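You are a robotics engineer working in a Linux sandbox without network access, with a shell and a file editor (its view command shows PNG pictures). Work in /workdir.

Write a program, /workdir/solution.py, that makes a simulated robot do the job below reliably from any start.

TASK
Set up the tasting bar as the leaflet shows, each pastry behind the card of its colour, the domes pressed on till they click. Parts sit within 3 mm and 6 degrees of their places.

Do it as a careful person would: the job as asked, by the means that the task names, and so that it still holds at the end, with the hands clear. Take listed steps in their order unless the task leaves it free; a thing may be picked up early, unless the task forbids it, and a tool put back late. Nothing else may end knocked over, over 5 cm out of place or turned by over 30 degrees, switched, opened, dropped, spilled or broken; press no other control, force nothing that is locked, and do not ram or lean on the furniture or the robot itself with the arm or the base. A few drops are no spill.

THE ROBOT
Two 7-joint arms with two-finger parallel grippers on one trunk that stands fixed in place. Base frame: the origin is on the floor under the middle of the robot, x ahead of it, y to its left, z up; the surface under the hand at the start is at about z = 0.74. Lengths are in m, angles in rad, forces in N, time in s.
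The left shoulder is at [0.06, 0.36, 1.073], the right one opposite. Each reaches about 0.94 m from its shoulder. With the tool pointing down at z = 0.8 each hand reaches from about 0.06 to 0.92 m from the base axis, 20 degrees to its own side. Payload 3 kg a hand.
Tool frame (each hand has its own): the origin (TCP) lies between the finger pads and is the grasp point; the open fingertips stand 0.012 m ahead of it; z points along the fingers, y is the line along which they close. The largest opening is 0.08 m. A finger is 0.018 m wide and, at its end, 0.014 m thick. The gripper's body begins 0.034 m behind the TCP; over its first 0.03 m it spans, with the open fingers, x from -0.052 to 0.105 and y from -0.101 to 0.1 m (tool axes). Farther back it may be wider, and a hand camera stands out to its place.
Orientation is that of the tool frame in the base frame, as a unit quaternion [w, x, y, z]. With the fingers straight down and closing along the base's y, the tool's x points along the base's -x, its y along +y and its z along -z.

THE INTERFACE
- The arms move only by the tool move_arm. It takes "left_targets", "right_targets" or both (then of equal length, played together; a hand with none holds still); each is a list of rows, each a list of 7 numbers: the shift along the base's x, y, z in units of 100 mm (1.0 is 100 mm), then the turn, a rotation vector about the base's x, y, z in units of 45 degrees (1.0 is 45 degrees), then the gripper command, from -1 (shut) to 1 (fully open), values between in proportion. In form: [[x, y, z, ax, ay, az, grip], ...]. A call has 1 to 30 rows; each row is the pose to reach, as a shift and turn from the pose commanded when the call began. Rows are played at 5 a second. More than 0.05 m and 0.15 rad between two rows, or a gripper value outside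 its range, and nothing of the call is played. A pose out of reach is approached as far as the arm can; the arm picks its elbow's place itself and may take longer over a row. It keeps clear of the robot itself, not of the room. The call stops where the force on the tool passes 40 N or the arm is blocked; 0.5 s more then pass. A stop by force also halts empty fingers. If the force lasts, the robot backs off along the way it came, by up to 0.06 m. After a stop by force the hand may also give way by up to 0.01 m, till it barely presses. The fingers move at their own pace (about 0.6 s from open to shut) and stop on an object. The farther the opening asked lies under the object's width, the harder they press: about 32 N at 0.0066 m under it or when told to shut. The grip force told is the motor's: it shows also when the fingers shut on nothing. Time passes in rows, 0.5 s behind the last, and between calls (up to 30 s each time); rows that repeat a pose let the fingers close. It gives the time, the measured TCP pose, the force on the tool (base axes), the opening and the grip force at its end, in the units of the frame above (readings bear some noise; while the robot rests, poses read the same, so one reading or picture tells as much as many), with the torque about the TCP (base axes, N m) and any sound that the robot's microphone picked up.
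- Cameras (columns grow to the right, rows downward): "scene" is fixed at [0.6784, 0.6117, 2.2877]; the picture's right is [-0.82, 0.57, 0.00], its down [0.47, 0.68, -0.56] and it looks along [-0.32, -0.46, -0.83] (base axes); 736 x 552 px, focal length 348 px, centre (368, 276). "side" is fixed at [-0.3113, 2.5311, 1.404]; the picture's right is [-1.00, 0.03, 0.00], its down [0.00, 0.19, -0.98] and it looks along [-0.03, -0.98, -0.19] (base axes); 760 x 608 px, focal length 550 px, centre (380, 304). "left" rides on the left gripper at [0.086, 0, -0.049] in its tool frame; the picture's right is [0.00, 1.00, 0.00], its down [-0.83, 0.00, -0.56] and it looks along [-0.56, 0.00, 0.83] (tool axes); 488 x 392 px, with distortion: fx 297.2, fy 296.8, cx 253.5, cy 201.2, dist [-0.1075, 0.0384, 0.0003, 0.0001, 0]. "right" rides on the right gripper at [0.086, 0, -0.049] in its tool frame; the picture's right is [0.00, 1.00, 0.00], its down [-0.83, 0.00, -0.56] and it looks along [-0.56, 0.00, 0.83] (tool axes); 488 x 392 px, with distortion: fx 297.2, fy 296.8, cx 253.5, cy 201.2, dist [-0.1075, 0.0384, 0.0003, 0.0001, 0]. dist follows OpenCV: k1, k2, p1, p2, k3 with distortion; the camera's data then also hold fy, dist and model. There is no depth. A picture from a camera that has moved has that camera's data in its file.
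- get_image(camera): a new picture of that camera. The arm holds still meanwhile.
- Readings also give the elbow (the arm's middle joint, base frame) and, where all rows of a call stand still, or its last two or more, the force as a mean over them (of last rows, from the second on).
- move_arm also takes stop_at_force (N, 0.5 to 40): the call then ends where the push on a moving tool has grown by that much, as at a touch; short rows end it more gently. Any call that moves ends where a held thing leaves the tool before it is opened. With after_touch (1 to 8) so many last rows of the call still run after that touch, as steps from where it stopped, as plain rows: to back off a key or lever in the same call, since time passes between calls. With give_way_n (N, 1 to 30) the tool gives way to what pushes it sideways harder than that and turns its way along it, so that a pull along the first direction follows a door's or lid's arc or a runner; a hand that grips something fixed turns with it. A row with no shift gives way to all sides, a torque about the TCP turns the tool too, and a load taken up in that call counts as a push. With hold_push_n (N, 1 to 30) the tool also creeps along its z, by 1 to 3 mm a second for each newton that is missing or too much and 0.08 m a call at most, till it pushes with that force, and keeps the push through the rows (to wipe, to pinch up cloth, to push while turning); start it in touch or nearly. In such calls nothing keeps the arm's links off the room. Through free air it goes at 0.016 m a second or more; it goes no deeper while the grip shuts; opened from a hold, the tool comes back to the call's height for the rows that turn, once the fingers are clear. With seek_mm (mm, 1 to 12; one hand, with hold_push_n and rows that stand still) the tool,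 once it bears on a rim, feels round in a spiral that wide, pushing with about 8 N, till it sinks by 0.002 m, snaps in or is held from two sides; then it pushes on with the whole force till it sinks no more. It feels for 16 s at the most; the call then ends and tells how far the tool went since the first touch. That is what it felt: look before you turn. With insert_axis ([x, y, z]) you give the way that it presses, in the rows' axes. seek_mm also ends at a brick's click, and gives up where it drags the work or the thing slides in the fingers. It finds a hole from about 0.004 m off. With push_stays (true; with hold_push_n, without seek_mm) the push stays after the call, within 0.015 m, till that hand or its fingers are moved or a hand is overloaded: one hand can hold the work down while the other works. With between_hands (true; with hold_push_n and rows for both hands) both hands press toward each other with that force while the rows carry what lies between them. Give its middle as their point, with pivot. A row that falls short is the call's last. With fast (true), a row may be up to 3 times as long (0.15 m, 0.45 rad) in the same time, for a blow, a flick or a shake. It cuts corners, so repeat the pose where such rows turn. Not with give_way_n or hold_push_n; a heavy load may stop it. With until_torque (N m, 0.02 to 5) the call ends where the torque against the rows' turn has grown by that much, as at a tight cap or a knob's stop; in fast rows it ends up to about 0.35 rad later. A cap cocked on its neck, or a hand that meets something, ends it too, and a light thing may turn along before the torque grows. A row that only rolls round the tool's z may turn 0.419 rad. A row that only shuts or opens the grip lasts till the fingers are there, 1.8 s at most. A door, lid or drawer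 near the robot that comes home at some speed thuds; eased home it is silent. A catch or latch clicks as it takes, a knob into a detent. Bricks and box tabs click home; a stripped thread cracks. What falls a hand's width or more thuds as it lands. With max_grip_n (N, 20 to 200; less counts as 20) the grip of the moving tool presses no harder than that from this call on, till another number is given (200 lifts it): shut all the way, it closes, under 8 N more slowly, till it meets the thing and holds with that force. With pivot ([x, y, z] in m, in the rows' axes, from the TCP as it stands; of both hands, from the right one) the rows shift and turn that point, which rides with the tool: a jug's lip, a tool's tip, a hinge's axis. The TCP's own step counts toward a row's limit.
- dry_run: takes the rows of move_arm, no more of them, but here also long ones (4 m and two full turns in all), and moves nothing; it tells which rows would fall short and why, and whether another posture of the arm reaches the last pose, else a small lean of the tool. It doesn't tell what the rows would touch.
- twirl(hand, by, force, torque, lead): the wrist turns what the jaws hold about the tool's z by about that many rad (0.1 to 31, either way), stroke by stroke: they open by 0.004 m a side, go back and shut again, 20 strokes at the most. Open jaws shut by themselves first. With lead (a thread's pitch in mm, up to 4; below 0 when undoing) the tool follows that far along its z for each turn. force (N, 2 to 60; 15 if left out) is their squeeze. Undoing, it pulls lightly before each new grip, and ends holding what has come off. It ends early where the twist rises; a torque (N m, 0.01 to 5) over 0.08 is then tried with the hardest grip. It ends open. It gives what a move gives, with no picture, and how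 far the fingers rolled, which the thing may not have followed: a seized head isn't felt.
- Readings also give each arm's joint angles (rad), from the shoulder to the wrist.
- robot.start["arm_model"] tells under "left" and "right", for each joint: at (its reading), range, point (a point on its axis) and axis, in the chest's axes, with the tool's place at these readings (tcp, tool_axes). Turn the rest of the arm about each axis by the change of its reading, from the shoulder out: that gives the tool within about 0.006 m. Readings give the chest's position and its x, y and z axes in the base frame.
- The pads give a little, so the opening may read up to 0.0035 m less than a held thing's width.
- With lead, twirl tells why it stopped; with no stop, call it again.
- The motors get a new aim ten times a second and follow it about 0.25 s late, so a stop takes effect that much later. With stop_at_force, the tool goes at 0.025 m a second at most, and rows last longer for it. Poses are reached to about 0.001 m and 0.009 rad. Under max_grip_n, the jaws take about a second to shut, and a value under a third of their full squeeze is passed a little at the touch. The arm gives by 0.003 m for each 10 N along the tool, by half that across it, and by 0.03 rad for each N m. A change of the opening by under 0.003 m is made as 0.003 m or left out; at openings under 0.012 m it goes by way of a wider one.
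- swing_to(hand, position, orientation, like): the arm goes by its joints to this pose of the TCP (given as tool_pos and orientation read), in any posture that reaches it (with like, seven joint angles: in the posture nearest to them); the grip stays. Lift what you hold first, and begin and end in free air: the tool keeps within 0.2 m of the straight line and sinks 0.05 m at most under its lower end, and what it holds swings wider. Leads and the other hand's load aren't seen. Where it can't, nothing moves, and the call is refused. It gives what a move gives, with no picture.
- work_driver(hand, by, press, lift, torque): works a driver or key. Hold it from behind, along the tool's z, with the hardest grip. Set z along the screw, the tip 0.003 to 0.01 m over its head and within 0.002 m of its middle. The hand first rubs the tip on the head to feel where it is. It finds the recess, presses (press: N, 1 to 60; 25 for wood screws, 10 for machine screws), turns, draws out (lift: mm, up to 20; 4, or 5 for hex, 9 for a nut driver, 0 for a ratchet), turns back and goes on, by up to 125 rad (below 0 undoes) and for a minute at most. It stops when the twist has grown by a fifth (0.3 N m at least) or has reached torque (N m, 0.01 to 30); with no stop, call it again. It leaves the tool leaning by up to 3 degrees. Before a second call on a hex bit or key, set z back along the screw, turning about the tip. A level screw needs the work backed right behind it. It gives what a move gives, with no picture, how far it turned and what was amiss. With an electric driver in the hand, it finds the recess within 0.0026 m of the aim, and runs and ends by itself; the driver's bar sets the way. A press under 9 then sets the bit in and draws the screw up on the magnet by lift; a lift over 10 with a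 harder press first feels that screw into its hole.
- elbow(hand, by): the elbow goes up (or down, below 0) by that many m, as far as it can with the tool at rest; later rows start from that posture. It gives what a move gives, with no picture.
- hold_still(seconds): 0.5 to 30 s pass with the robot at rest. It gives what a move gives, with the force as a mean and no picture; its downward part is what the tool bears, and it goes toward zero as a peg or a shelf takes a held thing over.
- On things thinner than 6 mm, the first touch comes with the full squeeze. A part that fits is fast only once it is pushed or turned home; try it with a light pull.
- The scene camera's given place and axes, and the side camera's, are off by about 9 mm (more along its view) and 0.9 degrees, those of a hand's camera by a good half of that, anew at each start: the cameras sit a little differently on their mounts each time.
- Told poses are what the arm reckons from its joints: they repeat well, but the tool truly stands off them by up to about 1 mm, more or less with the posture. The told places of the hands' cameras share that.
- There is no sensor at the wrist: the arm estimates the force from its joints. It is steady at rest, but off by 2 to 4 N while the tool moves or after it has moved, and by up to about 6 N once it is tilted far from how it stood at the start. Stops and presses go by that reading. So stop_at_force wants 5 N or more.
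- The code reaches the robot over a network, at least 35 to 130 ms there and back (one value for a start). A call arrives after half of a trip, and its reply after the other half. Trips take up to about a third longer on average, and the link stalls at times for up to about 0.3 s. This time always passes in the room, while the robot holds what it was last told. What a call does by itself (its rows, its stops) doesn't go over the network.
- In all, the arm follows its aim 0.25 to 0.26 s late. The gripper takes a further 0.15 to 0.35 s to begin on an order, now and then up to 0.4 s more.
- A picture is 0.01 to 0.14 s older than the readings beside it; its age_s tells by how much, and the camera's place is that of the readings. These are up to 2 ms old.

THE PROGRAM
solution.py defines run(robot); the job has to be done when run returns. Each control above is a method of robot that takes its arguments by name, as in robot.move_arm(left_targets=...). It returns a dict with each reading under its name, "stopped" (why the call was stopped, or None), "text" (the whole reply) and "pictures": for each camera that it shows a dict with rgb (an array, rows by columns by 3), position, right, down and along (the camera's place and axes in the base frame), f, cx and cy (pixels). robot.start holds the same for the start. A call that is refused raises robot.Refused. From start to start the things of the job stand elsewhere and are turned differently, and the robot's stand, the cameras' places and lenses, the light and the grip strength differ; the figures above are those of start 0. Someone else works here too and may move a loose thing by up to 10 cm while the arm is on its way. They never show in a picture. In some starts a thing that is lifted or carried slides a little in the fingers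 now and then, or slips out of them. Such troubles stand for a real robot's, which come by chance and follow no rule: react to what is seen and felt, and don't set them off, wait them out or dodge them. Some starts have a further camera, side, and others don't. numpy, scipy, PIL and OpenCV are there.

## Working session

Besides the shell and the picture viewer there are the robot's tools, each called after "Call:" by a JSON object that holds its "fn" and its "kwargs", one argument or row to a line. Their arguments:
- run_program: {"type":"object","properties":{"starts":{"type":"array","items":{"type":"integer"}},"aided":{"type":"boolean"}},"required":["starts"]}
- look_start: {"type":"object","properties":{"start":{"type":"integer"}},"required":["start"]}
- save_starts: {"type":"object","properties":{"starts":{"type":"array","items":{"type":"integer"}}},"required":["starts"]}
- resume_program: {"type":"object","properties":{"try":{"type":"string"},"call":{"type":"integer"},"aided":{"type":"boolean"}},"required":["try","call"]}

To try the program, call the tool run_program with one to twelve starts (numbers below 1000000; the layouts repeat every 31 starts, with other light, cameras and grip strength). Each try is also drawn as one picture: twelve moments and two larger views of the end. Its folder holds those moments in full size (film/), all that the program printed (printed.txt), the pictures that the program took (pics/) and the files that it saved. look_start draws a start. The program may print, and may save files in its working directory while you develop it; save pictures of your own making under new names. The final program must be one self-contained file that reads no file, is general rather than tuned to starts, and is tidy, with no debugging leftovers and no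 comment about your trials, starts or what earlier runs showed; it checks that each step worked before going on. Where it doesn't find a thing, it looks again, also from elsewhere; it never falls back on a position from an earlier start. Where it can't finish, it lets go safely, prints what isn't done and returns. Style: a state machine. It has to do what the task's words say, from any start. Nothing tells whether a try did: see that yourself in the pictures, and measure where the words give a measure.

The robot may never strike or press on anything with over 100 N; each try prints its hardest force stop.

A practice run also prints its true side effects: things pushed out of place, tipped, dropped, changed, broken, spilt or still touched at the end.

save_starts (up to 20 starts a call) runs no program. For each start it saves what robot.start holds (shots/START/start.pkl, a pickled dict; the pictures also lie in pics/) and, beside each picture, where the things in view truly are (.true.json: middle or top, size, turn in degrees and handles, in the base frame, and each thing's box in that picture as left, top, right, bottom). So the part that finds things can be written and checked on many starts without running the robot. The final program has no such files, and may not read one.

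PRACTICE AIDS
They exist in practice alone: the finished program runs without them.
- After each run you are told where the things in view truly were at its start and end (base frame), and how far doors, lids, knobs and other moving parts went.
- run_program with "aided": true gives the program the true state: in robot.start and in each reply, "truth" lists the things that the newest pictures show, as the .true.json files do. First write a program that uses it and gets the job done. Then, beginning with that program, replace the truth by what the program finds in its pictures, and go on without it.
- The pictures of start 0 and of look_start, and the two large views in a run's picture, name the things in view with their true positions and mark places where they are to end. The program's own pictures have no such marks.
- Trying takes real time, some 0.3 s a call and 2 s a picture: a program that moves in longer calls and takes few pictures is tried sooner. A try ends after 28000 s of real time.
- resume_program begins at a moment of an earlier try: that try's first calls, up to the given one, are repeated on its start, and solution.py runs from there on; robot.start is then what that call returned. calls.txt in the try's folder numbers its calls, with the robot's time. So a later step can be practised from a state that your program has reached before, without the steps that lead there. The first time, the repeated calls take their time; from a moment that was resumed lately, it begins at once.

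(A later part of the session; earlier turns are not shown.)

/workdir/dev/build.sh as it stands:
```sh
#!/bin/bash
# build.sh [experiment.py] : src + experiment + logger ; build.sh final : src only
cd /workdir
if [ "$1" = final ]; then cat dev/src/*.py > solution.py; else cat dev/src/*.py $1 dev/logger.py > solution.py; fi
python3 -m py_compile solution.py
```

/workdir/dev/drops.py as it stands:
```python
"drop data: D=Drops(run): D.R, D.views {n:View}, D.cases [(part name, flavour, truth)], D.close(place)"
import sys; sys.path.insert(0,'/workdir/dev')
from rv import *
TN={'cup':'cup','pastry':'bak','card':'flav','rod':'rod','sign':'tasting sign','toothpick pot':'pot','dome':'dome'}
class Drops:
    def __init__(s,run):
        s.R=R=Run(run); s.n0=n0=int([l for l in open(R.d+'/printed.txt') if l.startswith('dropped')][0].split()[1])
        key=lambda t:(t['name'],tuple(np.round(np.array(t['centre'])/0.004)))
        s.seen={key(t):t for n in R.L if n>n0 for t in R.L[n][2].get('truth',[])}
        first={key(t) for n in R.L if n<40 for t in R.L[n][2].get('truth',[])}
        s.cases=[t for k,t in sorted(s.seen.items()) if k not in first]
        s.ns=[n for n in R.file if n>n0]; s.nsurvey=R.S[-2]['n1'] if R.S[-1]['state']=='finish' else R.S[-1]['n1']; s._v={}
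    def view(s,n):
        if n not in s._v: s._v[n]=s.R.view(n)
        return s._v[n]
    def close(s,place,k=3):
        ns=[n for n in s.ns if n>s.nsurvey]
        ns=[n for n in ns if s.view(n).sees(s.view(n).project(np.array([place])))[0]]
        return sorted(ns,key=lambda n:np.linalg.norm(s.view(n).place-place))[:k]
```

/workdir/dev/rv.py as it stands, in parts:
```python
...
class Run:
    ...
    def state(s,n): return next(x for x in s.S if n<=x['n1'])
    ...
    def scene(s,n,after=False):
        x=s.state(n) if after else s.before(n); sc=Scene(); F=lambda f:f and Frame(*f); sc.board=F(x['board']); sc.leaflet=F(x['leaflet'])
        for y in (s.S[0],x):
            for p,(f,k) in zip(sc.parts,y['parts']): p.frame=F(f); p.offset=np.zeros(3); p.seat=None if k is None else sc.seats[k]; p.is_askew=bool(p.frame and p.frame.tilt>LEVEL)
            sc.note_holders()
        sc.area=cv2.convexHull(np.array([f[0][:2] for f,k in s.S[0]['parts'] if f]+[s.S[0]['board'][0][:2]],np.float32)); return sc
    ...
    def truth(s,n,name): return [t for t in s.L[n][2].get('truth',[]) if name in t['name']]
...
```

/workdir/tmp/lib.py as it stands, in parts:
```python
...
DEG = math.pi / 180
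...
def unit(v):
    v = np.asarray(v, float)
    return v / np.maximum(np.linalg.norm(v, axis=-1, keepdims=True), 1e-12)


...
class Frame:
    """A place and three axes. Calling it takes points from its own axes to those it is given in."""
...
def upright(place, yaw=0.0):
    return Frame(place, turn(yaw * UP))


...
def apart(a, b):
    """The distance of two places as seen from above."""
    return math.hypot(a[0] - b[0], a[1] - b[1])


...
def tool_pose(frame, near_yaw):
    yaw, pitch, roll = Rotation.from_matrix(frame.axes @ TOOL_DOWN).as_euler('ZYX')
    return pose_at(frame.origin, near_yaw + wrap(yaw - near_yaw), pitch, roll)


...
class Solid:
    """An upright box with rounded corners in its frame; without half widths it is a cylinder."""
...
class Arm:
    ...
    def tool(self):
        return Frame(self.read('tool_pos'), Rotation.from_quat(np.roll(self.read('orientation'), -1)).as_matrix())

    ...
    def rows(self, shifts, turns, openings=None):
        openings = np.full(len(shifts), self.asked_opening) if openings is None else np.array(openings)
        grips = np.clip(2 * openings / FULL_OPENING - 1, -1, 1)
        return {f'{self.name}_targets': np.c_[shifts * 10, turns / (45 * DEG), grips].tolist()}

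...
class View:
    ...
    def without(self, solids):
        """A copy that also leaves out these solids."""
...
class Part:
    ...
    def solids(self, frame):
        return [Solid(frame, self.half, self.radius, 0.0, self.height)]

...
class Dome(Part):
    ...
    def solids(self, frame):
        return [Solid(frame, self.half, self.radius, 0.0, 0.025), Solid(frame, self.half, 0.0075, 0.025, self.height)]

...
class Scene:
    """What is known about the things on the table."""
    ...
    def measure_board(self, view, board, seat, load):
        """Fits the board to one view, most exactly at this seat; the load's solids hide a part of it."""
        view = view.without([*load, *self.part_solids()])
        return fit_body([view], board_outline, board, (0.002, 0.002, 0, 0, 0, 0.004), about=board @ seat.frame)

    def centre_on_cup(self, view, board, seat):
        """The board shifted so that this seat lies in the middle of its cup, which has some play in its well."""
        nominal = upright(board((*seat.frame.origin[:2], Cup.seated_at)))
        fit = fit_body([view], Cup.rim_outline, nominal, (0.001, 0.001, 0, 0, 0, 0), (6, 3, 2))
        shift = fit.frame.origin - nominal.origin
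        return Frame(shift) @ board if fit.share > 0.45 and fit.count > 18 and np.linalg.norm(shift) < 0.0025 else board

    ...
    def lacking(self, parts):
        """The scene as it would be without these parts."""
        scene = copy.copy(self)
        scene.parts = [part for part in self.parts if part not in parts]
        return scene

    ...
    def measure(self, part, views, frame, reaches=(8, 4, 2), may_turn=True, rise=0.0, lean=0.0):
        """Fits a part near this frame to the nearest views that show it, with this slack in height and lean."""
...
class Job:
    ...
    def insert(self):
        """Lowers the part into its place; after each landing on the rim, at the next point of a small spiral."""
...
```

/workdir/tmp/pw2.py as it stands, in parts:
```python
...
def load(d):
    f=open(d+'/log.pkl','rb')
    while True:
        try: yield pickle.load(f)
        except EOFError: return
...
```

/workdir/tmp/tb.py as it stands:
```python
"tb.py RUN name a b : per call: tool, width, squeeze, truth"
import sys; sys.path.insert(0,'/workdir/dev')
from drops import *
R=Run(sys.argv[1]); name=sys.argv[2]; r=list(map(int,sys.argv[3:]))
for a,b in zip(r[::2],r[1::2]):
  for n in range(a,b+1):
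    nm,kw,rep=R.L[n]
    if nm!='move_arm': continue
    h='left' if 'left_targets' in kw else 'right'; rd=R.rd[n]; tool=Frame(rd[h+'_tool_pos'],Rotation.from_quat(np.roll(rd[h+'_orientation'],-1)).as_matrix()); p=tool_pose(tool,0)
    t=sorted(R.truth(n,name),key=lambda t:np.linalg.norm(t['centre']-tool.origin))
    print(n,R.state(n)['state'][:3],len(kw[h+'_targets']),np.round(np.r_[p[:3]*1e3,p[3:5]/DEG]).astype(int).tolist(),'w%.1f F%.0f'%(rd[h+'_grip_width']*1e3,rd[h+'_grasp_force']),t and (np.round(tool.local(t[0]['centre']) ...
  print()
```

```bash
cd /workdir; cat > tmp/ph.py <<'E'
"per pastry: last check view: vision pastry/cup vs board; truth pastry/cup vs true board (yaw by vision); end truth"
import sys; sys.path.insert(0,'/workdir/dev')
from drops import *
P=Scene().parts; A=[]
for run in sys.argv[2:]:
    R=Run(run); last={}
    for x in R.S:
        if x['state']=='check' and x['part'] is not None and P[x['part']].name=='pastry' and x['parts'][x['part']][1] is not None: last.setdefault(x['part'],[]).append(x)
    N=max(R.L)
    for k,xs in last.items():
      for x in xs:
        n=x['n1']; sc=R.scene(n,True); p=sc.parts[k]
        if not R.file.get(n): continue
        v=R.view(n); sc2=sc.lacking([p]); b=sc2.measure_board(v,sc.board,p.seat,p.solids(p.frame)).frame; nom=b(p.seat.frame.origin)
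        fit=sc.measure(p,[v],b@p.seat.frame); cb=sc.centre_on_cup(v,b,p.seat)
        def tr(n):
            t=[t for m in range(n,n-60,-1) for t in R.truth(m,p.flavour+' bak')][0]; c=[c for m in range(n,n-60,-1) for c in R.truth(m,'cup') if apart(c['centre'],t['centre'])<.01][0]
            B=[c for m in range(n,n-60,-1) for c in R.truth(m,'tasting board')][0]; o=upright(B['centre'],sc.board.yaw)((p.seat.frame.origin[0],0,0))
            return np.r_[(t['centre']-o)[:2],(c['centre']-o)[:2]]*1e3
        A.append(np.r_[(fit.frame.origin-nom)[:2]*1e3,(cb.origin-b.origin)[:2]*1e3,tr(n),tr(N),unit((v.place-nom)[:2]),x is xs[-1],int(run.split('start')[1]),k,n])
np.save(sys.argv[1],np.array(A))
E
(python3 tmp/ph.py tmp/ph1.npy 054_start31{0,1,2,3,4,5} & python3 tmp/ph.py tmp/ph2.npy 054_start3{16,17,18,19,20,21}; wait); python3 - <<'E'
import numpy as np
np.set_printoptions(precision=1,suppress=True,linewidth=200)
A=np.vstack([np.load('/workdir/tmp/ph%d.npy'%i) for i in (1,2)]); print(len(A))
vp,vc,tp,tc,ep,ec,d=[A[:,2*i:2*i+2] for i in range(7)]; last=A[:,14]>0
def st(n,x): 
    r=np.c_[(x*d).sum(1),x[:,0]*d[:,1]-x[:,1]*d[:,0]]; print(n,'xy mean',np.round(x.mean(0),2).tolist(),'sd',np.round(x.std(0),2).tolist(),' cam mean',np.round(r.mean(0),2).tolist(),'sd',np.round(r.std(0),2).tolist())
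st('vp-tp',vp-tp); st('vc-tc',vc-tc); st('rel',vp-vc-tp+tc); st('vp-(tp-tc)',vp-tp+tc); st('half',vp-vc/2-tp+tc); st('vc',vc); st('tc',tc); st('vp',vp)
n=lambda x:np.hypot(*x.T)
for nm,x in (('tp',tp),('tp-tc',tp-tc),('ep',ep),('ep-ec',ep-ec),('ep-tp',ep-tp),('ec-tc',ec-tc),('vp',vp),('vp-vc',vp-vc)): print(nm,np.sort(n(x[last]))[-8:],'rms %.2f'%np.sqrt(np.mean(n(x[last])**2)))
print(A[last&((n(ep)>2.2)|(n(ep-ec)>2.1))])
E
```

```text
54
vp-tp xy mean [0.27, 0.16] sd [0.48, 0.49]  cam mean [0.05, 0.16] sd [0.55, 0.48]
vc-tc xy mean [0.17, 0.13] sd [0.47, 0.49]  cam mean [0.14, 0.02] sd [0.52, 0.47]
rel xy mean [0.1, 0.03] sd [0.42, 0.4]  cam mean [-0.09, 0.14] sd [0.44, 0.36]
vp-(tp-tc) xy mean [0.55, -0.02] sd [0.71, 0.67]  cam mean [-0.03, 0.15] sd [0.74, 0.83]
half xy mean [0.32, 0.0] sd [0.48, 0.48]  cam mean [-0.06, 0.14] sd [0.53, 0.52]
vc xy mean [0.45, -0.05] sd [0.66, 0.52]  cam mean [0.06, 0.01] sd [0.62, 0.72]
tc xy mean [0.28, -0.18] sd [0.66, 0.61]  cam mean [-0.08, -0.01] sd [0.59, 0.76]
vp xy mean [0.55, -0.06] sd [0.91, 0.99]  cam mean [0.02, -0.07] sd [1.17, 0.86]
tp [1.8 1.8 2.  2.1 2.2 2.2 2.3 2.4] rms 1.38
tp-tc [1.4 1.4 1.4 1.4 1.4 1.4 2.  2. ] rms 1.06
ep [2.2 2.2 2.3 2.3 2.4 2.5 3.1 3.2] rms 1.56
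ep-ec [1.4 1.4 1.4 2.  2.  2.2 2.2 3.2] rms 1.22
ep-tp [1.4 1.4 1.4 1.4 2.  2.2 2.2 2.2] rms 1.06
ec-tc [1.  1.4 1.4 1.4 1.4 1.4 1.4 1.4] rms 0.84
vp [1.9 1.9 1.9 1.9 2.  2.3 2.5 3.1] rms 1.40
vp-vc [1.2 1.2 1.2 1.2 1.2 1.2 1.3 1.3] rms 0.87
[[  1.2   1.5   1.1   0.7   1.1   1.    1.1   0.    1.1   2.    1.1   1.   -0.1   1.    1.  311.    6.  249. ]
 [  1.6  -2.6   1.3  -1.5   1.   -2.   -0.   -1.    1.   -2.    1.   -0.    0.8  -0.6   1.  311.    8.  298. ]
 [  2.4  -0.3   1.2   0.1   2.2  -1.    1.2   0.    3.2   0.    0.2   1.   -0.7  -0.7   1.  312.    7.  190. ]
 [ -0.7   1.3  -1.4   0.4  -0.1   1.2  -1.1   0.2   0.9   2.2  -0.1   1.2  -0.7   0.7   1.  314.    9.  177. ]
 [  0.3   0.3   0.3  -0.4  -0.5   1.1  -0.5   0.1   0.5   2.1  -0.5   1.1  -0.7  -0.8   1.  315.    6.  223. ]
 [  2.    1.    1.2   0.1   1.5   1.    0.5  -0.    1.5   2.    0.5   1.    0.7   0.7   1.  315.    8.  273. ]
 [  0.2  -1.3  -0.   -0.1  -0.6  -2.   -0.6  -0.    1.4  -1.   -0.6  -0.   -0.4   0.9   1.  316.    8.  353. ]
 [  1.1  -0.1   0.7  -0.4   1.   -0.9   1.   -0.9   3.   -0.9   1.    0.1   0.9   0.5   1.  319.    6.  173. ]
 [  1.5   0.4   0.3   0.2   1.3   0.    0.3   0.    2.3   0.    1.3   0.    0.9   0.5   1.  319.    7.  201. ]]
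```

```bash
cd /workdir; cat > tmp/pt.py <<'E'
"time series of a seated pastry, its cup and dome: RUN:flavour"
import sys; sys.path.insert(0,'/workdir/dev')
from drops import *
for a in sys.argv[1:]:
    run,fl=a.split(':'); R=Run(run); old=None; print(a)
    for n in R.L:
        t=R.truth(n,fl+' bak')
        if not t or abs(t[0]['centre'][2]-.779)>.0015 or n>R.S[-1]['n1']: continue
        c=[c for c in R.truth(n,'cup') if apart(c['centre'],t[0]['centre'])<.01]; d=[c for c in R.truth(n,'dome') if apart(c['centre'],t[0]['centre'])<.01]
        if not c: continue
        if old is None: o=np.array(c[0]['centre'])*[1,1,0]
        f=lambda t:t and (np.round((t[0]['centre']-o)*1e3).astype(int).tolist(),t[0]['tilt'])
        new=(f(t),f(c),f(d)); nm,kw,rep=R.L[n]; h='left' if 'left_targets' in kw else 'right'
        if new!=old: print(n,R.state(n)['state'][:4],'p',*new[0],'c',*new[1],'d',*new[2],'tool',np.round((R.rd[n][h+'_tool_pos']-o)*1e3,1),np.round(R.rd[n][h+'_ft_force']),rep.get('heard') or '')
        old=new
E
python3 tmp/pt.py 054_start312:yellow 054_start319:green 054_start316:purple | cut -c1-170
```

```text
054_start312:yellow
188 rele p [1, -1, 779] 0 c [0, 0, 772] 0 d tool [0.000e+00 2.000e-01 7.966e+02] [-1.  0.  1.] 
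313 carr p [1, -1, 779] 0 c [0, 0, 772] 0 d [-2, 0, 858] 0 tool [-2.400e+00 -5.000e-01  8.791e+02] [ 0.  1. -0.] 
315 aim p [1, -1, 779] 0 c [0, 0, 772] 0 d [-1, 0, 855] 0 tool [-1.100e+00 -6.000e-01  8.761e+02] [-0. -0.  0.] 
316 aim p [1, -1, 779] 0 c [0, 0, 772] 0 d [0, -1, 815] 0 tool [ 3.000e-01 -7.000e-01  8.357e+02] [ 0. -0.  2.] 
318 inse p [1, -1, 779] 0 c [0, 0, 772] 0 d [-1, 0, 807] 0 tool [-1.00e+00 -2.00e-01  8.28e+02] [0. 2. 0.] 
319 inse p [2, 0, 779] 0 c [-1, 1, 772] 0 d [0, 1, 798] 0 tool [-3.000e-01  8.000e-01  8.189e+02] [1. 1. 2.] 
320 inse p [2, 0, 779] 0 c [-1, 1, 772] 0 d [0, 0, 798] 0 tool [-6.000e-01  0.000e+00  8.187e+02] [0. 0. 3.] 
323 pres p [2, 0, 779] 0 c [0, 1, 772] 0 d [0, 1, 797] 0 tool [-1.000e-01  5.000e-01  8.184e+02] [-2. -1.  9.] 
326 pres p [2, 0, 779] 0 c [0, 1, 772] 0 d [0, 1, 796] 0 tool [0.000e+00 6.000e-01 8.172e+02] [-4. -2. 16.] snap
328 rele p [2, 0, 779] 0 c [0, 1, 772] 0 d [0, 1, 797] 0 tool [-4.000e-01  4.000e-01  8.174e+02] [-1.  0.  2.] 
334 appr p [2, 0, 779] 0 c [0, 1, 772] 0 d tool [-202.8 -346.2  842.3] [-0.  0.  1.] 
344 aim p [2, 0, 779] 0 c [0, 1, 772] 0 d [0, 1, 797] 0 tool [ -2.5  77.1 880.8] [-0. -0.  1.] 
362 appr p [2, 0, 779] 0 c [0, 1, 772] 0 d tool [ 165.  -276.1  839.7] [1. 0. 0.] 
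372 aim p [2, 0, 779] 0 c [0, 1, 772] 0 d [0, 1, 797] 0 tool [-54.9  77.3 847.4] [ 2.  0. -0.] 
385 appr p [2, 0, 779] 0 c [0, 1, 772] 0 d tool [ 169.9 -436.5  840.2] [1. 0. 1.] 
402 inse p [2, 0, 779] 0 c [-1, 1, 772] 0 d tool [-53.5  -1.2 787.8] [3. 1. 1.] 
481 appr p [2, 0, 779] 0 c [-1, 1, 772] 0 d [-1, 1, 797] 0 tool [148.7 -72.6 913.4] [-0.  1.  1.] 
484 gras p [2, 0, 779] 0 c [-1, 1, 772] 0 d tool [149.8 -72.6 853.8] [ 2. -1.  0.] 
488 gras p [2, 0, 779] 0 c [-1, 1, 772] 0 d [-1, 1, 797] 0 tool [150.  -71.1 882.7] [-1. -0.  1.] 
491 aim p [2, 0, 779] 0 c [-1, 1, 772] 0 d tool [  53.3 -168.3  918.7] [ 1.  2. -1.] 
054_start319:green
171 rele p [0, 0, 779] 0 c [0, 0, 772] 0 d tool [-5.000e-01  0.000e+00  7.971e+02] [-0.  1.  1.] 
357 inse p [1, 1, 779] 0 c [0, 0, 772] 0 d tool [  1.5   1.  820.5] [ 1. -0.  1.] 
359 pres p [0, 1, 779] 0 c [0, 0, 772] 0 d tool [  1.3   1.1 820.5] [ 1. -1.  1.] 
360 rele p [0, 0, 779] 0 c [0, 0, 772] 0 d tool [  1.    0.  820.3] [ 1. -1.  0.] 
426 inse p [1, 1, 779] 0 c [0, 0, 772] 0 d tool [-2.000e-01 -3.000e-01  8.242e+02] [3. 0. 1.] 
427 inse p [1, 0, 779] 0 c [0, 0, 772] 0 d tool [-1.000e-01 -1.000e-01  8.231e+02] [ 1. -0.  1.] 
428 inse p [2, 0, 779] 0 c [0, 0, 772] 0 d tool [2.000e-01 3.000e-01 8.207e+02] [ 1. -0.  3.] 
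430 pres p [1, 0, 779] 0 c [0, 0, 772] 0 d tool [-1.000e-01 -2.000e-01  8.205e+02] [1. 0. 5.] 
431 pres p [2, 0, 779] 0 c [0, 0, 772] 0 d tool [2.000e-01 1.000e-01 8.203e+02] [1. 0. 6.] 
435 pres p [2, 0, 779] 0 c [0, 1, 772] 0 d tool [  0.    1.3 819.1] [-2. -1. 15.] snap
054_start316:purple
351 rele p [0, -2, 779] 0 c [0, 0, 772] 0 d tool [ 5.000e-01 -1.100e+00  7.972e+02] [-3.  2. -0.] 
406 inse p [0, -1, 779] 0 c [0, 0, 772] 0 d tool [ -1.7   0.  818.7] [ 1. -1.  2.] 
411 pres p [1, -1, 779] 0 c [0, 0, 772] 0 d tool [-1.300e+00  5.000e-01  8.183e+02] [-0. -1. 11.] 
413 pres p [1, -1, 779] 0 c [1, 0, 772] 0 d tool [-7.000e-01  1.000e+00  8.183e+02] [-0. -1. 16.] 
415 pres p [2, -1, 779] 0 c [1, 1, 772] 0 d tool [-2.000e-01  1.100e+00  8.172e+02] [-3. -3. 21.] snap
416 pres p [2, -1, 779] 0 c [1, 0, 772] 0 d tool [-4.000e-01  9.000e-01  8.173e+02] [ 1. -0.  9.] 
717 rele p [1, 0, 779] 0 c [1, 1, 772] 0 d tool [ 53.1 -90.7 907.5] [-1. -2.  1.] 
782 gras p [2, 0, 779] 0 c [0, 0, 772] 0 d tool [ 45.8 -23.8 791.8] [ 2.  1. -1.] 
783 gras p [2, -1, 779] 0 c [0, 0, 772] 0 d tool [ 45.3 -23.8 785.2] [ 1.  0. -1.] 
```

```bash
cd /workdir; cat > tmp/pd2.py <<'E'
"pastry and cup vs board by vision before the dome; pastry and dome knob after; truth rel"
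import sys; sys.path.insert(0,'/workdir/dev')
from drops import *
P=Scene().parts; A=[]
for run in sys.argv[2:]:
    R=Run(run)
    for i,x in enumerate(R.S):
        if x['state']!='check' or x['part'] is None or P[x['part']].name!='dome' or x['next']!='CHOOSE': continue
        n=x['n1']; sc=R.scene(n,True); d=sc.parts[x['part']]
        if not d.seat or not R.file.get(n): continue
        p=next(q for q in sc.parts if q.seat in d.seat.needs)
        j=i
        while R.S[j]['state']!='carry': j-=1
        m=min(k for k in R.file if k>R.S[j]['n1']); res=[]
        for k in (m,n):
            v=R.view(k); b=sc.measure_board(v,sc.board,p.seat,d.solids(v.tool@Frame(*R.S[j]['held'])) if k==m else []).frame; nom=b(p.seat.frame.origin)
            c=(sc.centre_on_cup(v,b,p.seat).origin-b.origin) if k==m else sc.measure(d,[v],b@d.seat.frame).frame.origin-nom
            if k==n: v=v.without([Solid(b@d.seat.frame,(0,0),0.008,0.024,0.04)])
            fit=sc.measure(p,[v],b@p.seat.frame); res+=[(fit.frame.origin-nom)[:2]*1e3,c[:2]*1e3]
        def tr(n):
            t=[t for m in range(n,n-60,-1) for t in R.truth(m,p.flavour+' bak')]; c=t and [c for m in range(n,n-60,-1) for c in R.truth(m,'cup') if apart(c['centre'],t[0]['centre'])<.01]
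            return (np.array(t[0]['centre'])-c[0]['centre'])[:2]*1e3 if c else [np.nan]*2
        ins=[y for y in R.S[j:i] if y['state']=='insert']; pr=[y for y in R.S[j:i] if y['state']=='press'][-1]
        h=R.L[n][1]['camera']; tp=lambda n:np.array(R.rd[n][h+'_tool_pos']); y=ins[-1]
        A.append(np.r_[np.ravel(res),tr(m),tr(n),(tp(y['n1'])-tp(y['n0']+1))[:2]*1e3,(tp(pr['n1']-1)-tp(y['n1']))[:2]*1e3,len(ins),y['n1']-y['n0'],pr['n1']-pr['n0'],tool_pose(v.tool,0)[4]/DEG,int(run.split('start')[1]),n])
np.save(sys.argv[1],np.array(A))
E
(python3 tmp/pd2.py tmp/ph1.npy 054_start31{0,1,2,3,4,5} & python3 tmp/pd2.py tmp/ph2.npy 054_start3{16,17,18,19,20,21}; wait); cat > tmp/pd3.py <<'E'
import numpy as np
np.set_printoptions(precision=1,suppress=True,linewidth=200)
A=np.vstack([np.load('/workdir/tmp/ph%d.npy'%i) for i in (1,2)]); print(len(A))
p0,c0,p1,c1,t0,t1,mi,mp=[A[:,2*i:2*i+2] for i in range(8)]
n=lambda x:np.hypot(*x.T)
for nm,x in (('p0',p0),('p0-c0',p0-c0),('p1',p1),('p1-c1',p1-c1),('dp',p1-p0),('dc',c1-c0),('drel',p1-c1-p0+c0),('dt',t1-t0),('e1',p1-c1-t1),('e0',p0-c0-t0),('mi',mi),('mp',mp)): print(nm,np.sort(n(x))[-8:],'rms %.2f'%np.sqrt(np.nanmean(n(x)**2)),'mean',np.round(np.nanmean(x,0),2).tolist())
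k=np.argsort(-n(p1-p0))[:10]; print(np.c_[p1-p0,c1-c0,t1-t0,A[:,12:]][k])
E
python3 tmp/pd3.py
```

```text
48
p0 [1.8 1.9 1.9 2.  2.1 2.3 2.4 3.2] rms 1.39 mean [0.54, -0.18]
p0-c0 [1.2 1.2 1.3 1.3 1.3 1.4 1.4 1.4] rms 0.91 mean [0.26, 0.02]
p1 [2.3 2.3 2.3 2.3 2.4 2.7 2.8 3.1] rms 1.59 mean [0.96, 0.17]
p1-c1 [2.  2.  2.1 2.1 2.2 2.3 2.4 2.5] rms 1.41 mean [0.86, -0.04]
dp [1.2 1.3 1.4 1.4 1.5 1.6 1.9 2.1] rms 0.92 mean [0.43, 0.35]
dc [1.1 1.1 1.1 1.2 1.2 1.3 1.4 1.6] rms 0.85 mean [-0.18, 0.42]
drel [1.3 1.3 1.4 1.4 1.5 1.6 1.6 1.9] rms 0.93 mean [0.61, -0.06]
dt [1.  1.  1.4 1.4 1.4 1.4 2.  2.2] rms 0.90 mean [0.25, -0.1]
e1 [1.2 1.4 1.5 1.5 1.6 1.6 1.6 1.7] rms 0.96 mean [0.61, 0.08]
e0 [0.9 0.9 0.9 1.  1.  1.1 1.2 1.4] rms 0.64 mean [0.26, 0.04]
mi [1.5 1.6 1.6 1.6 1.6 1.6 2.3 2.3] rms 1.09 mean [0.52, 0.3]
mp [1.1 1.1 1.1 1.2 1.3 1.3 1.3 2. ] rms 0.76 mean [0.31, 0.32]
[[  2.1   0.5   0.7   0.6   1.    0.    0.5   0.9   0.5   0.4   1.    3.    7.    0.2 318.  749. ]
 [  1.7   0.8   0.8   0.8   1.    1.    0.1  -0.1   1.7   1.    1.    3.    9.   -0.  316.  419. ]
 [  1.5   0.5  -0.3   1.2   2.    0.   -0.2   0.6   0.7   0.3   1.    3.    6.    0.2 313.  458. ]
 [  1.2   1.    0.9  -0.4   0.    0.    1.    1.2   0.9   0.9   1.    3.   12.  -10.1 310.  369. ]
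 [  1.3   0.6   0.5   0.7   0.    0.    0.5   0.3   0.9   0.5   1.    3.   10.   -0.5 314.  371. ]
 [ -0.1   1.4  -0.5   0.4   1.    1.   -0.1  -0.7   0.3   0.6   1.    3.    9.    0.4 318.  692. ]
 [  0.6   1.1   0.2   1.1   0.    0.    0.4  -0.1   0.4   0.3   1.    3.    9.    0.  316.  387. ]
 [ -0.9  -0.8  -0.2   0.1   0.   -1.   -0.2  -0.6   0.7   0.9   1.    3.    8.   -0.1 321.  329. ]
 [  1.1   0.5   0.2   0.4   0.    0.    0.2   0.6   0.8   0.8   1.    3.    7.    0.1 314.  338. ]
 [  0.4   1.1  -0.8   1.3   1.    0.    0.7   0.3   0.7   0.9   1.    4.    8.   -0.2 315.  403. ]]
```

```bash
cd /workdir; cat > tmp/t.py <<'E'
import sys; sys.path.insert(0,'/workdir/dev')
from drops import *
R=Run('054_start316')
for n in range(396,419):
    nm,kw,rep=R.L[n]
    if nm!='move_arm': print(n,nm); continue
    h='left' if 'left_targets' in kw else 'right'; rows=np.array(kw[h+'_targets']); a=np.array(R.rd[n-1][h+'_tool_pos']); b=np.array(R.rd[n][h+'_tool_pos'])
    print(n,R.state(n)['state'],len(rows),'asked',np.round(rows[-1,:3]*100,1).tolist(),'err',np.round((b-a)*1e3-rows[-1,:3]*100,1).tolist(),'pos',np.round(b*1e3,1).tolist(),np.round(rep[h+'_ft_force']).tolist(),(rep['stopped'] or '')[:20],rep.get('heard') or '')
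E
python3 tmp/t.py
```

```text
396 grasp 3 asked [0.0, 0.0, 0.0] err [0.0, 0.1, 0.1] pos [647.9, -325.2, 780.3] [1.0, 0.0, 2.0]  
397 grasp 6 asked [0.0, 0.0, 30.0] err [-0.1, -0.3, 0.2] pos [647.8, -325.5, 810.5] [-1.0, -0.0, -1.0]  
398 get_image
399 dry_run
400 carry 14 asked [-21.6, 271.8, 68.1] err [0.0, 0.1, 0.3] pos [626.2, -53.6, 878.9] [0.0, -2.0, 0.0]  
401 get_image
402 aim 2 asked [-1.3, -0.0, -3.0] err [0.3, -0.1, 0.3] pos [625.2, -53.7, 876.2] [1.0, -2.0, 0.0]  
403 aim 11 asked [-0.3, 0.1, -40.6] err [0.2, -0.1, -0.2] pos [625.1, -53.7, 835.4] [1.0, -1.0, 0.0]  
404 get_image
405 insert 2 asked [-0.2, -0.2, -7.8] err [0.1, 0.1, -0.1] pos [625.0, -53.8, 827.5] [1.0, -1.0, -1.0]  
406 insert 15 asked [-0.1, -0.1, -28.9] err [0.4, -0.1, 20.1] pos [625.3, -54.0, 818.7] [1.0, -1.0, 2.0] stopped in row 8 (ri 
407 insert 11 asked [0.0, 0.0, -20.1] err [-0.2, 0.1, 20.1] pos [625.1, -53.9, 818.7] [1.0, -1.0, 1.0] stopped in row 4 (ri 
408 press 3 asked [-0.0, -0.0, -1.5] err [-0.2, 0.0, 1.3] pos [624.9, -53.9, 818.5] [1.0, -1.0, 4.0]  
409 press 3 asked [-0.0, -0.0, -1.5] err [0.4, 0.2, 1.4] pos [625.3, -53.7, 818.4] [0.0, -1.0, 6.0]  
410 press 3 asked [-0.0, -0.0, -1.5] err [0.1, 0.2, 1.5] pos [625.4, -53.5, 818.4] [1.0, -1.0, 7.0]  
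411 press 3 asked [-0.0, -0.0, -1.5] err [0.3, 0.0, 1.4] pos [625.7, -53.5, 818.3] [-0.0, -1.0, 11.0]  
412 press 3 asked [-0.0, -0.0, -1.5] err [0.5, 0.5, 1.6] pos [626.2, -53.0, 818.4] [-1.0, -2.0, 13.0]  
413 press 3 asked [-0.0, -0.0, -1.5] err [0.1, 0.0, 1.4] pos [626.3, -53.0, 818.3] [-0.0, -1.0, 16.0]  
414 press 3 asked [-0.0, -0.0, -1.5] err [0.4, 0.1, 1.4] pos [626.7, -52.9, 818.2] [-1.0, -1.0, 18.0]  
415 press 3 asked [-0.0, -0.0, -1.5] err [0.1, 0.0, 0.5] pos [626.8, -52.9, 817.2] [-3.0, -3.0, 21.0]  snap
416 press 3 asked [0.0, 0.0, 5.6] err [-0.2, -0.2, -5.5] pos [626.6, -53.1, 817.3] [1.0, -0.0, 9.0]  
417 release 3 asked [0.0, 0.0, 0.0] err [-0.1, -0.2, 0.1] pos [626.5, -53.3, 817.4] [0.0, -1.0, 0.0]  
418 release 6 asked [0.0, 0.0, 60.0] err [-1.8, -0.7, -5.0] pos [624.7, -54.0, 872.4] [1.0, -0.0, -1.0]  
```

```bash
cd /workdir; cat tmp/mkexp.py tmp/b_go.py; cat dev/none.py; cat tmp/fn.sh; sed -n 1,200p dev/logger.py | head -90; grep -n -B1 -A3 "does not go in\|not between\|not in its\|board is not" runs/054_start318/trace.txt | cut -c1-200 | head -40
```

```text
"mkexp.py RUN call body.py : solution.py = src + state of that run at that call + body"
import sys; sys.path.insert(0,'/workdir/dev')
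from rv import *
import base64,subprocess
R=Run(sys.argv[1]); n=int(sys.argv[2]); x=[s for s in R.S if s['n1']<=n][-1]; st=R.L[0][2]
blob=base64.b64encode(pickle.dumps(dict(x=x,arm_model=st['arm_model'],chest=st['chest position'],trodden=[np.array(f[0]) for f,k in R.S[0]['parts'] if f],first=R.S[0]))).decode()
open('/workdir/tmp/exp.py','w').write('''
import pickle as _p,base64 as _b
_S=_p.loads(_b.b64decode(%r))
def restore(robot):
    _p.dump(_S,open('parent.pkl','wb'))
    robot.start.setdefault('arm_model',_S['arm_model']); robot.start.setdefault('chest position',_S['chest'])
    job=Job(robot); x=_S['x']; sc=job.scene; F=lambda f:f and Frame(*f); sc.board=F(x['board']); sc.leaflet=F(x['leaflet'])
    for y in (_S['first'],x):
        for p,(f,k) in zip(sc.parts,y['parts']): p.frame=F(f); p.offset=np.zeros(3); p.seat=None if k is None else sc.seats[k]
        sc.note_holders()
    sc.area=cv2.convexHull(np.array([p[:2] for p in _S['trodden']],np.float32)); job.surveys=1
    for a in job.arms:
        c=x['cams'][a.name]; a.camera=Camera.__new__(Camera); a.camera.seat=Frame(*c[0]); a.camera.correction=c[1]; a.camera.table_tint=c[2]
        p=a.pose; a.yaw=math.atan2(p[1]-a.shoulder[1],p[0]-a.shoulder[0])+a.side*a.read('joint angles')[6]*(1 if a.side>0 else 1)*a.side*a.side
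        a.asked_opening=0.0 if a.squeeze>8 else a.opening
    return job,x
'''%blob+open(sys.argv[3]).read())
subprocess.run(['/workdir/dev/build.sh','tmp/exp.py'])
def run(robot):
    job,x=restore(robot); job.arm=max(job.arms,key=lambda a:np.linalg.norm(a.pose[:3]-a.park[:3])); job.lost_at=job.arm.pose[:3]
    job.part=lost=job.scene.parts[x['part']]
    choose=Job.choose
    Job.choose=lambda self: State.FINISH if lost.seat and not (isinstance(lost,Pastry) and np.linalg.norm(lost.offset)>CENTRED) or self.given_up else choose(self)
    job.run()
mkinj () 
{ 
    ( echo;
    echo "SEED=$1; KINDS=$2; DROP=$3";
    cat dev/exp_inject.py ) > tmp/exp.py;
    dev/build.sh tmp/exp.py
}


import pickle as _pk
class _Logged:
    def __init__(s,robot):
        s._r=robot; s.start=robot.start; s.Refused=robot.Refused; s._f=open('log.pkl','wb'); s.n=0; s._put('start',{},robot.start); s.t=0
    def _put(s,name,kw,r):
        r=dict(r); r['pictures']={c:{k:v for k,v in p.items() if k!='rgb'} for c,p in r.get('pictures',{}).items()}
        s.t=r.get('t',getattr(s,'t',0))
        _pk.dump((s.n,name,kw,r),s._f); s._f.flush()
    def __getattr__(s,name):
        def f(**kw):
            r=getattr(s._r,name)(**kw); s.n+=1; s._put(name,kw,r); return r
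        return f
_run=run
def run(robot):
    global LOG,measure_held
    LOG=_Logged(robot); tr=open('trace.txt','w'); notes=[]; mm=lambda v:','.join('%.1f'%(x*1e3) for x in v); fr=open('scenes.pkl','wb')
    def wrapped(name):
        f=getattr(Job,name)
        def g(self):
            n=LOG.n; notes.clear()
            try: r=f(self)
            except Exception:
                import traceback; print('!!CRASH',traceback.format_exc()); raise
            p=self.plan
            if name=='choose' and p: notes.append('cost %.0f yaw %.0f>%.0f pitch %.0f %s'%(p.cost,p.pick[3]/DEG,p.place[3]/DEG,p.pick[4]/DEG,type(p.seat).__name__))
            if name=='survey': notes[:]=[x for x in notes if x.startswith('R')]+['missing '+','.join(str(q) for q in self.scene.parts if not q.frame)]
            print(n,'%.0f'%LOG.t,name,'>',r.name,str(self.part).replace(' ','_'),self.arm and self.arm.name[0],*notes,file=tr,flush=True)
            F=lambda f:f and (f.origin,f.axes); sc=self.scene
            _pk.dump(dict(n0=n,n1=LOG.n,state=name,next=r.name,part=self.part and sc.parts.index(self.part),board=F(sc.board),leaflet=F(sc.leaflet),held=F(self.held),goal=self.goal,
                     seat=sc.seats.index(self.seat) if self.seat in sc.seats else None,parts=[(F(q.frame),q.seat and sc.seats.index(q.seat)) for q in sc.parts],
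                     cams={a.name:a.camera and (F(a.camera.seat),a.camera.correction,a.camera.table_tint) for a in self.arms}),fr); fr.flush()
            return r
        setattr(Job,name,g)
    if 'Job' in globals():
        for st in State:
            if st.name!='DONE': wrapped(st.name.lower())
        mb,mh,ms,cb,lo,fa=Scene.measure_board,measure_held,Scene.measure,globals()['calibrate'],Arm.lower,Job.fail
        def mb2(self,view,board,seat,load):
            f=mb(self,view,board,seat,load); notes.append('B(%s %.2f %d)'%(mm(self.board.local(f.frame(seat.frame.origin))[:2]-seat.frame.origin[:2]),f.share,f.count)); return f
        def mh2(view,part,held,*a):
            f=mh(view,part,held,*a); lv=upright(view.tool.origin,tool_pose(view.tool,0)[3]); o=view.tool@held; rv=cv2.Rodrigues(lv.axes.T@f.frame.axes@o.axes.T@lv.axes)[0][:,0]/DEG
            notes.append('H(%s p%.1f y%.1f %.2f %d)'%(mm((lv.local(f.frame.origin)-lv.local(o.origin))[::2]),rv[1],rv[2],f.share,f.count)); return f
        def ms2(self,part,views,frame,*a,**k):
            f=ms(self,part,views,frame,*a,**k)
            if len(views)==1 and f.share>.3 or part.seat: notes.append('%s(%s %.2f %d)'%('R'+part.name[:2] if part.seat else 'M',mm((f.frame.origin-frame.origin)[:2]),f.share,f.count))
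            return f
        def cb2(views,coarse):
            f=cb(views,coarse); notes.append('Rcal(%.2f %d)'%(f.share,f.count)); return f
        def lo2(self,goal,force,step=0.004):
            h=lo(self,goal,force,step)
            if h>.0012: notes.append('left%.1f'%(h*1e3))
            return h
        def fa2(self,what): notes.append('!!'+what); return fa(self,what)
        Scene.measure_board,measure_held,Scene.measure,Arm.lower,Job.fail=mb2,mh2,ms2,lo2,fa2; globals()['calibrate']=cb2
    _run(LOG)
11-71 120 approach > GRASP cup r M(1.1,-0.8 1.00 80)
12:75 126 grasp > SURVEY cup r !!not between the fingers
13-79 193 survey > CHOOSE cup r Rcu(-0.7,-0.8 0.90 185) missing 
14-134 193 choose > APPROACH cup l cost 4 yaw 0>-0 pitch 0 Seat
15-134 214 approach > GRASP cup l M(-0.5,0.1 0.96 77)
--
94-350 461 aim > INSERT cup l H(0.0,0.0 p0.0 y0.0 0.37 23) B(1.6,0.8 0.63 53)
95:351 468 insert > PUT_BACK cup l left27.4 !!does not go in
96-356 468 put_back > CARRY cup l
97-356 474 carry > AIM cup l
98-358 478 aim > INSERT cup l H(0.0,0.0 p0.0 y0.0 0.27 16) H(0.0,0.0 p0.0 y0.0 0.17 10)
--
118-458 610 insert > AIM cup l left26.0
119:462 610 aim > PUT_BACK cup l H(0.0,0.0 p0.0 y0.0 0.52 34) B(1.1,0.1 0.33 27) !!the board is not where it was
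120-463 610 put_back > CARRY cup l
121-463 617 carry > AIM cup l
122-465 621 aim > INSERT cup l H(0.0,0.0 p0.0 y0.0 0.42 27) H(0.0,0.0 p0.0 y0.0 0.54 35)
```

```bash
cd /workdir; sed -n '38,62p;92,145p' runs/054_start318/trace.txt | cut -c1-150 | awk 'NR<28 || NR>30'; python3 tmp/tb.py 054_start318 cup 322 345 | cut -c1-130
```

```text
206 295 aim > INSERT cup l H(0.0,0.0 p0.0 y0.0 0.61 38) B(1.4,0.8 0.69 56)
207 300 insert > AIM cup l left26.8
211 300 aim > INSERT cup l H(0.0,0.0 p0.0 y0.0 0.57 35) B(0.7,0.5 0.76 66)
212 306 insert > AIM cup l left25.1
216 306 aim > INSERT cup l H(0.0,0.0 p0.0 y0.0 0.66 41) B(1.3,0.7 0.71 58)
217 311 insert > AIM cup l left25.5
221 311 aim > INSERT cup l H(0.0,0.0 p0.0 y0.0 0.50 31) B(1.0,0.5 0.69 57)
222 316 insert > AIM cup l left27.2
226 316 aim > INSERT cup l H(0.0,0.0 p0.0 y0.0 0.42 25) B(1.1,0.4 0.76 65)
227 322 insert > AIM cup l left25.2
231 322 aim > INSERT cup l H(0.0,0.0 p0.0 y0.0 0.73 44) B(1.1,0.5 0.72 59)
232 327 insert > AIM cup l left28.5
236 327 aim > INSERT cup l H(0.0,0.0 p0.0 y0.0 0.67 41) B(0.8,0.5 0.73 65)
237 333 insert > AIM cup l left26.0
241 333 aim > INSERT cup l H(0.0,0.0 p0.0 y0.0 0.15 9) B(0.7,0.7 0.71 59)
242 338 insert > RELEASE cup l left23.5
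245 341 release > CHECK cup l
247 341 check > CHOOSE cup l B(0.8,0.3 0.83 114) M(-0.3,0.4 0.90 43)
248 341 choose > APPROACH cup l cost 5 yaw -10>-10 pitch -10 Seat
248 347 approach > GRASP cup l M(0.0,-0.5 0.80 64)
252 356 grasp > CARRY cup l M(-1.5,0.1 0.69 55) H(0.0,0.0 p0.0 y0.0 0.64 41)
259 363 carry > AIM cup l
261 367 aim > INSERT cup l H(0.0,0.0 p0.0 y0.0 0.81 52) B(0.8,0.3 0.80 97) H(0.0,0.0 p0.0 y0.0 0.89 57) B(1.7,0.8 0.48 43)
265 372 insert > AIM cup l left27.1
269 372 aim > INSERT cup l H(0.0,0.0 p0.0 y0.0 0.81 52) B(1.8,1.0 0.54 50)
345 455 aim > INSERT cup l H(0.0,0.0 p0.0 y0.0 0.21 13) B(1.4,0.7 0.59 53)
346 461 insert > AIM cup l left27.6
356 474 carry > AIM cup l
358 478 aim > INSERT cup l H(0.0,0.0 p0.0 y0.0 0.27 16) H(0.0,0.0 p0.0 y0.0 0.17 10)
362 483 insert > RELEASE cup l left2.8 left24.8
365 486 release > CHECK cup l
367 486 check > SURVEY cup l M(-0.5,1.4 0.76 61)
368 541 survey > CHOOSE cup l Rcu(-0.3,-1.0 0.98 216) Rcu(-0.5,-0.1 1.00 267) Rcu(0.1,-1.1 0.99 225) missing 
413 541 choose > APPROACH cup l cost 5 yaw -40>-40 pitch -10 Seat
413 556 approach > GRASP cup l M(-1.2,-2.3 0.79 63)
420 566 grasp > CARRY cup l M(-0.6,0.4 0.85 68) H(0.0,0.0 p0.0 y0.0 0.81 52)
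427 572 carry > AIM cup l
429 576 aim > INSERT cup l H(0.0,0.0 p0.0 y0.0 0.91 58) B(0.8,-0.1 0.87 84) H(0.0,0.0 p0.0 y0.0 0.97 62) B(1.3,0.2 0.63 45)
433 581 insert > AIM cup l left27.1
437 581 aim > INSERT cup l H(0.0,0.0 p0.0 y0.0 0.72 46) B(1.3,-0.0 0.46 33)
438 588 insert > AIM cup l left26.0
442 588 aim > INSERT cup l H(0.0,-2.1 p0.0 y0.0 0.62 40) B(1.2,0.2 0.53 38)
443 593 insert > AIM cup l left25.8
447 593 aim > INSERT cup l H(0.0,0.0 p0.0 y0.0 0.51 33) B(1.3,0.2 0.40 32)
448 599 insert > AIM cup l left24.9
452 599 aim > INSERT cup l H(0.0,0.0 p0.0 y0.0 0.52 34) B(1.4,0.2 0.40 33)
453 605 insert > AIM cup l left25.1
457 605 aim > INSERT cup l H(0.0,0.0 p0.0 y0.0 0.54 35) B(1.3,0.3 0.48 35)
458 610 insert > AIM cup l left26.0
462 610 aim > PUT_BACK cup l H(0.0,0.0 p0.0 y0.0 0.52 34) B(1.1,0.1 0.33 27) !!the board is not where it was
463 610 put_back > CARRY cup l
463 617 carry > AIM cup l
465 621 aim > INSERT cup l H(0.0,0.0 p0.0 y0.0 0.42 27) H(0.0,0.0 p0.0 y0.0 0.54 35)
469 628 insert > RELEASE cup l left20.9
473 631 release > CHECK cup l
475 631 check > SURVEY cup l M(0.6,-1.9 0.81 65)
476 686 survey > CHOOSE cup l Rcu(-0.1,-1.0 0.98 219) Rcu(-0.6,-0.1 1.00 267) Rcu(0.2,-1.0 0.99 226) missing 
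521 686 choose > APPROACH cup l cost 5 yaw 20>-10 pitch -10 Seat
521 701 approach > GRASP cup l M(0.4,-1.3 0.55 44) M(3.4,1.7 0.55 44)
528 710 grasp > CARRY cup l M(-1.9,-0.7 0.61 49) H(0.0,0.0 p0.0 y0.0 0.61 39)
535 717 carry > AIM cup l
537 721 aim > INSERT cup l H(0.0,0.0 p0.0 y0.0 0.84 54) B(1.0,0.4 0.71 85) H(0.0,0.0 p0.0 y0.0 0.92 59) B(1.3,0.6 0.80 64)
541 727 insert > AIM cup l left26.7
545 727 aim > INSERT cup l H(0.0,0.0 p0.0 y0.0 0.83 53) B(1.9,0.7 0.52 43)
546 732 insert > AIM cup l left28.5
550 732 aim > INSERT cup l H(0.0,0.0 p0.0 y0.0 0.94 59) B(1.4,0.6 0.76 62)
551 737 insert > AIM cup l left29.0
555 737 aim > INSERT cup l H(0.0,0.0 p0.0 y0.0 0.65 41) B(0.9,0.4 0.65 53)
556 743 insert > AIM cup l left25.1
560 743 aim > INSERT cup l H(0.0,0.0 p0.0 y0.0 0.65 40) B(1.2,0.5 0.64 51)
561 749 insert > RELEASE cup l left21.3
565 752 release > CHECK cup l
567 752 check > CHOOSE cup l B(1.1,0.2 0.82 100) M(0.1,-0.2 0.80 37)
568 752 choose > APPROACH green_pastry l cost 5 yaw -40>-40 pitch 0 Seat
568 759 approach > GRASP green_pastry l M(-0.1,-1.0 0.97 97)
572 769 grasp > CARRY green_pastry l M(0.2,-0.2 0.88 88) H(0.0,0.0 p0.0 y0.0 0.77 67)
322 ins 3 [649, -199, 797, -10, -10] w50.4 F17 ([2, 0, 16], 0.781, 10)  
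323 ins 16 [648, -199, 792, -10, -10] w50.4 F17 ([2, 0, 16], 0.776, 10) stopped in row 6 (left hand): the force on the tool change
324 ins 14 [648, -199, 792, -10, -10] w50.4 F16 ([2, 0, 16], 0.776, 10) stopped in row 4 (left hand): the force on the tool change
325 ins 3 [648, -199, 806, -10, -10] w50.4 F17 ([2, 1, 16], 0.79, 10)  
327 ins 3 [647, -200, 796, -10, -10] w50.4 F17 ([1, 0, 16], 0.78, 10)  
328 ins 17 [647, -200, 792, -10, -10] w50.4 F17 ([1, 0, 16], 0.776, 10) stopped in row 5 (left hand): the force on the tool change
329 ins 14 [647, -200, 792, -10, -10] w50.4 F17 ([1, 0, 15], 0.776, 9) stopped in row 3 (left hand): the force on the tool changed
330 ins 3 [647, -200, 806, -10, -10] w50.4 F17 ([1, 0, 16], 0.79, 9)  
332 ins 3 [649, -200, 796, -10, -10] w50.4 F17 ([2, 0, 15], 0.78, 9)  
333 ins 16 [649, -200, 793, -10, -10] w50.4 F17 ([1, 0, 16], 0.777, 10) stopped in row 4 (left hand): the force on the tool change
334 ins 15 [649, -200, 793, -10, -10] w50.4 F17 ([1, 0, 16], 0.777, 10) stopped in row 3 (left hand): the force on the tool change
335 ins 3 [649, -201, 806, -10, -10] w50.4 F17 ([1, 0, 15], 0.791, 10)  
337 ins 3 [648, -197, 797, -10, -10] w50.4 F17 ([1, 1, 15], 0.782, 10)  
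338 ins 17 [648, -198, 792, -10, -10] w50.4 F17 ([1, 0, 16], 0.776, 9) stopped in row 5 (left hand): the force on the tool changed
339 ins 14 [647, -198, 792, -10, -10] w50.4 F16 ([2, 0, 15], 0.776, 9) stopped in row 4 (left hand): the force on the tool changed
340 ins 3 [648, -198, 805, -10, -10] w50.4 F17 ([1, 0, 15], 0.79, 9)  
342 ins 3 [647, -202, 796, -10, -10] w50.4 F17 ([2, 0, 16], 0.78, 10)  
343 ins 17 [647, -200, 792, -11, -10] w50.4 F17 ([1, 0, 15], 0.777, 9) stopped in row 5 (left hand): the force on the tool changed
344 ins 15 [647, -200, 792, -11, -10] w50.4 F17 ([1, 0, 15], 0.777, 9) stopped in row 3 (left hand): the force on the tool changed
345 ins 3 [647, -201, 806, -10, -10] w50.4 F17 ([2, 0, 16], 0.79, 9)  
```

```bash
cd /workdir; cat > tmp/t.py <<'E'
import sys; sys.path.insert(0,'/workdir/dev')
from drops import *
from collections import defaultdict
P=Scene().parts; D=defaultdict(list)
for run in sys.argv[1:]:
    R=Run(run)
    for i,x in enumerate(R.S):
        if x['state']!='grasp' or x['next']!='CARRY': continue
        p=P[x['part']]; n=x['n1']; h=R.L[n][1]['camera']
        def tl(n):
            rd=R.rd[n]; tool=Frame(rd[h+'_tool_pos'],Rotation.from_quat(np.roll(rd[h+'_orientation'],-1)).as_matrix())
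            t=[t for m in range(n,n-2,-1) for t in R.truth(m,TN[p.name]) if np.linalg.norm(t['centre']-tool.origin)<.09 and apart(t['centre'],tool.origin)<.02+p.half[0]+.3*p.height]
            return round(tool_pose(tool,0)[4]/DEG),t[0]['tilt'] if t else -1
        j=i+1; ins=0
        while R.S[j]['state'] in('carry','aim','insert'): ins+=R.S[j]['state']=='insert'; j+=1
        a,b=tl(n); D[p.name,round(a/10)*10].append((b,tl(R.S[j-1]['n1'])[1],ins,run[-3:]))
for k in sorted(D):
    v=D[k]; print(k,len(v),'tries mean %.1f'%np.mean([x[2] for x in v]),[x for x in v if x[0]>3 or x[2]>3][:14])
E
python3 tmp/t.py $(ls runs | grep -E '^0(33|42|49|54)_')
```

```text
Traceback (most recent call last):
  File "/workdir/tmp/t.py", line 9, in <module>
    p=P[x['part']]; n=x['n1']; h=R.L[n][1]['camera']
                                 ~~~~~~~~~^^^^^^^^^^
KeyError: 'camera'
```

```bash
cd /workdir; python3 tmp/t.py $(ls runs | grep -E '^0(42|49|54)_')
```

```text
Traceback (most recent call last):
  File "/workdir/tmp/t.py", line 9, in <module>
    p=P[x['part']]; n=x['n1']; h=R.L[n][1]['camera']
                                 ~~~~~~~~~^^^^^^^^^^
KeyError: 'camera'
```

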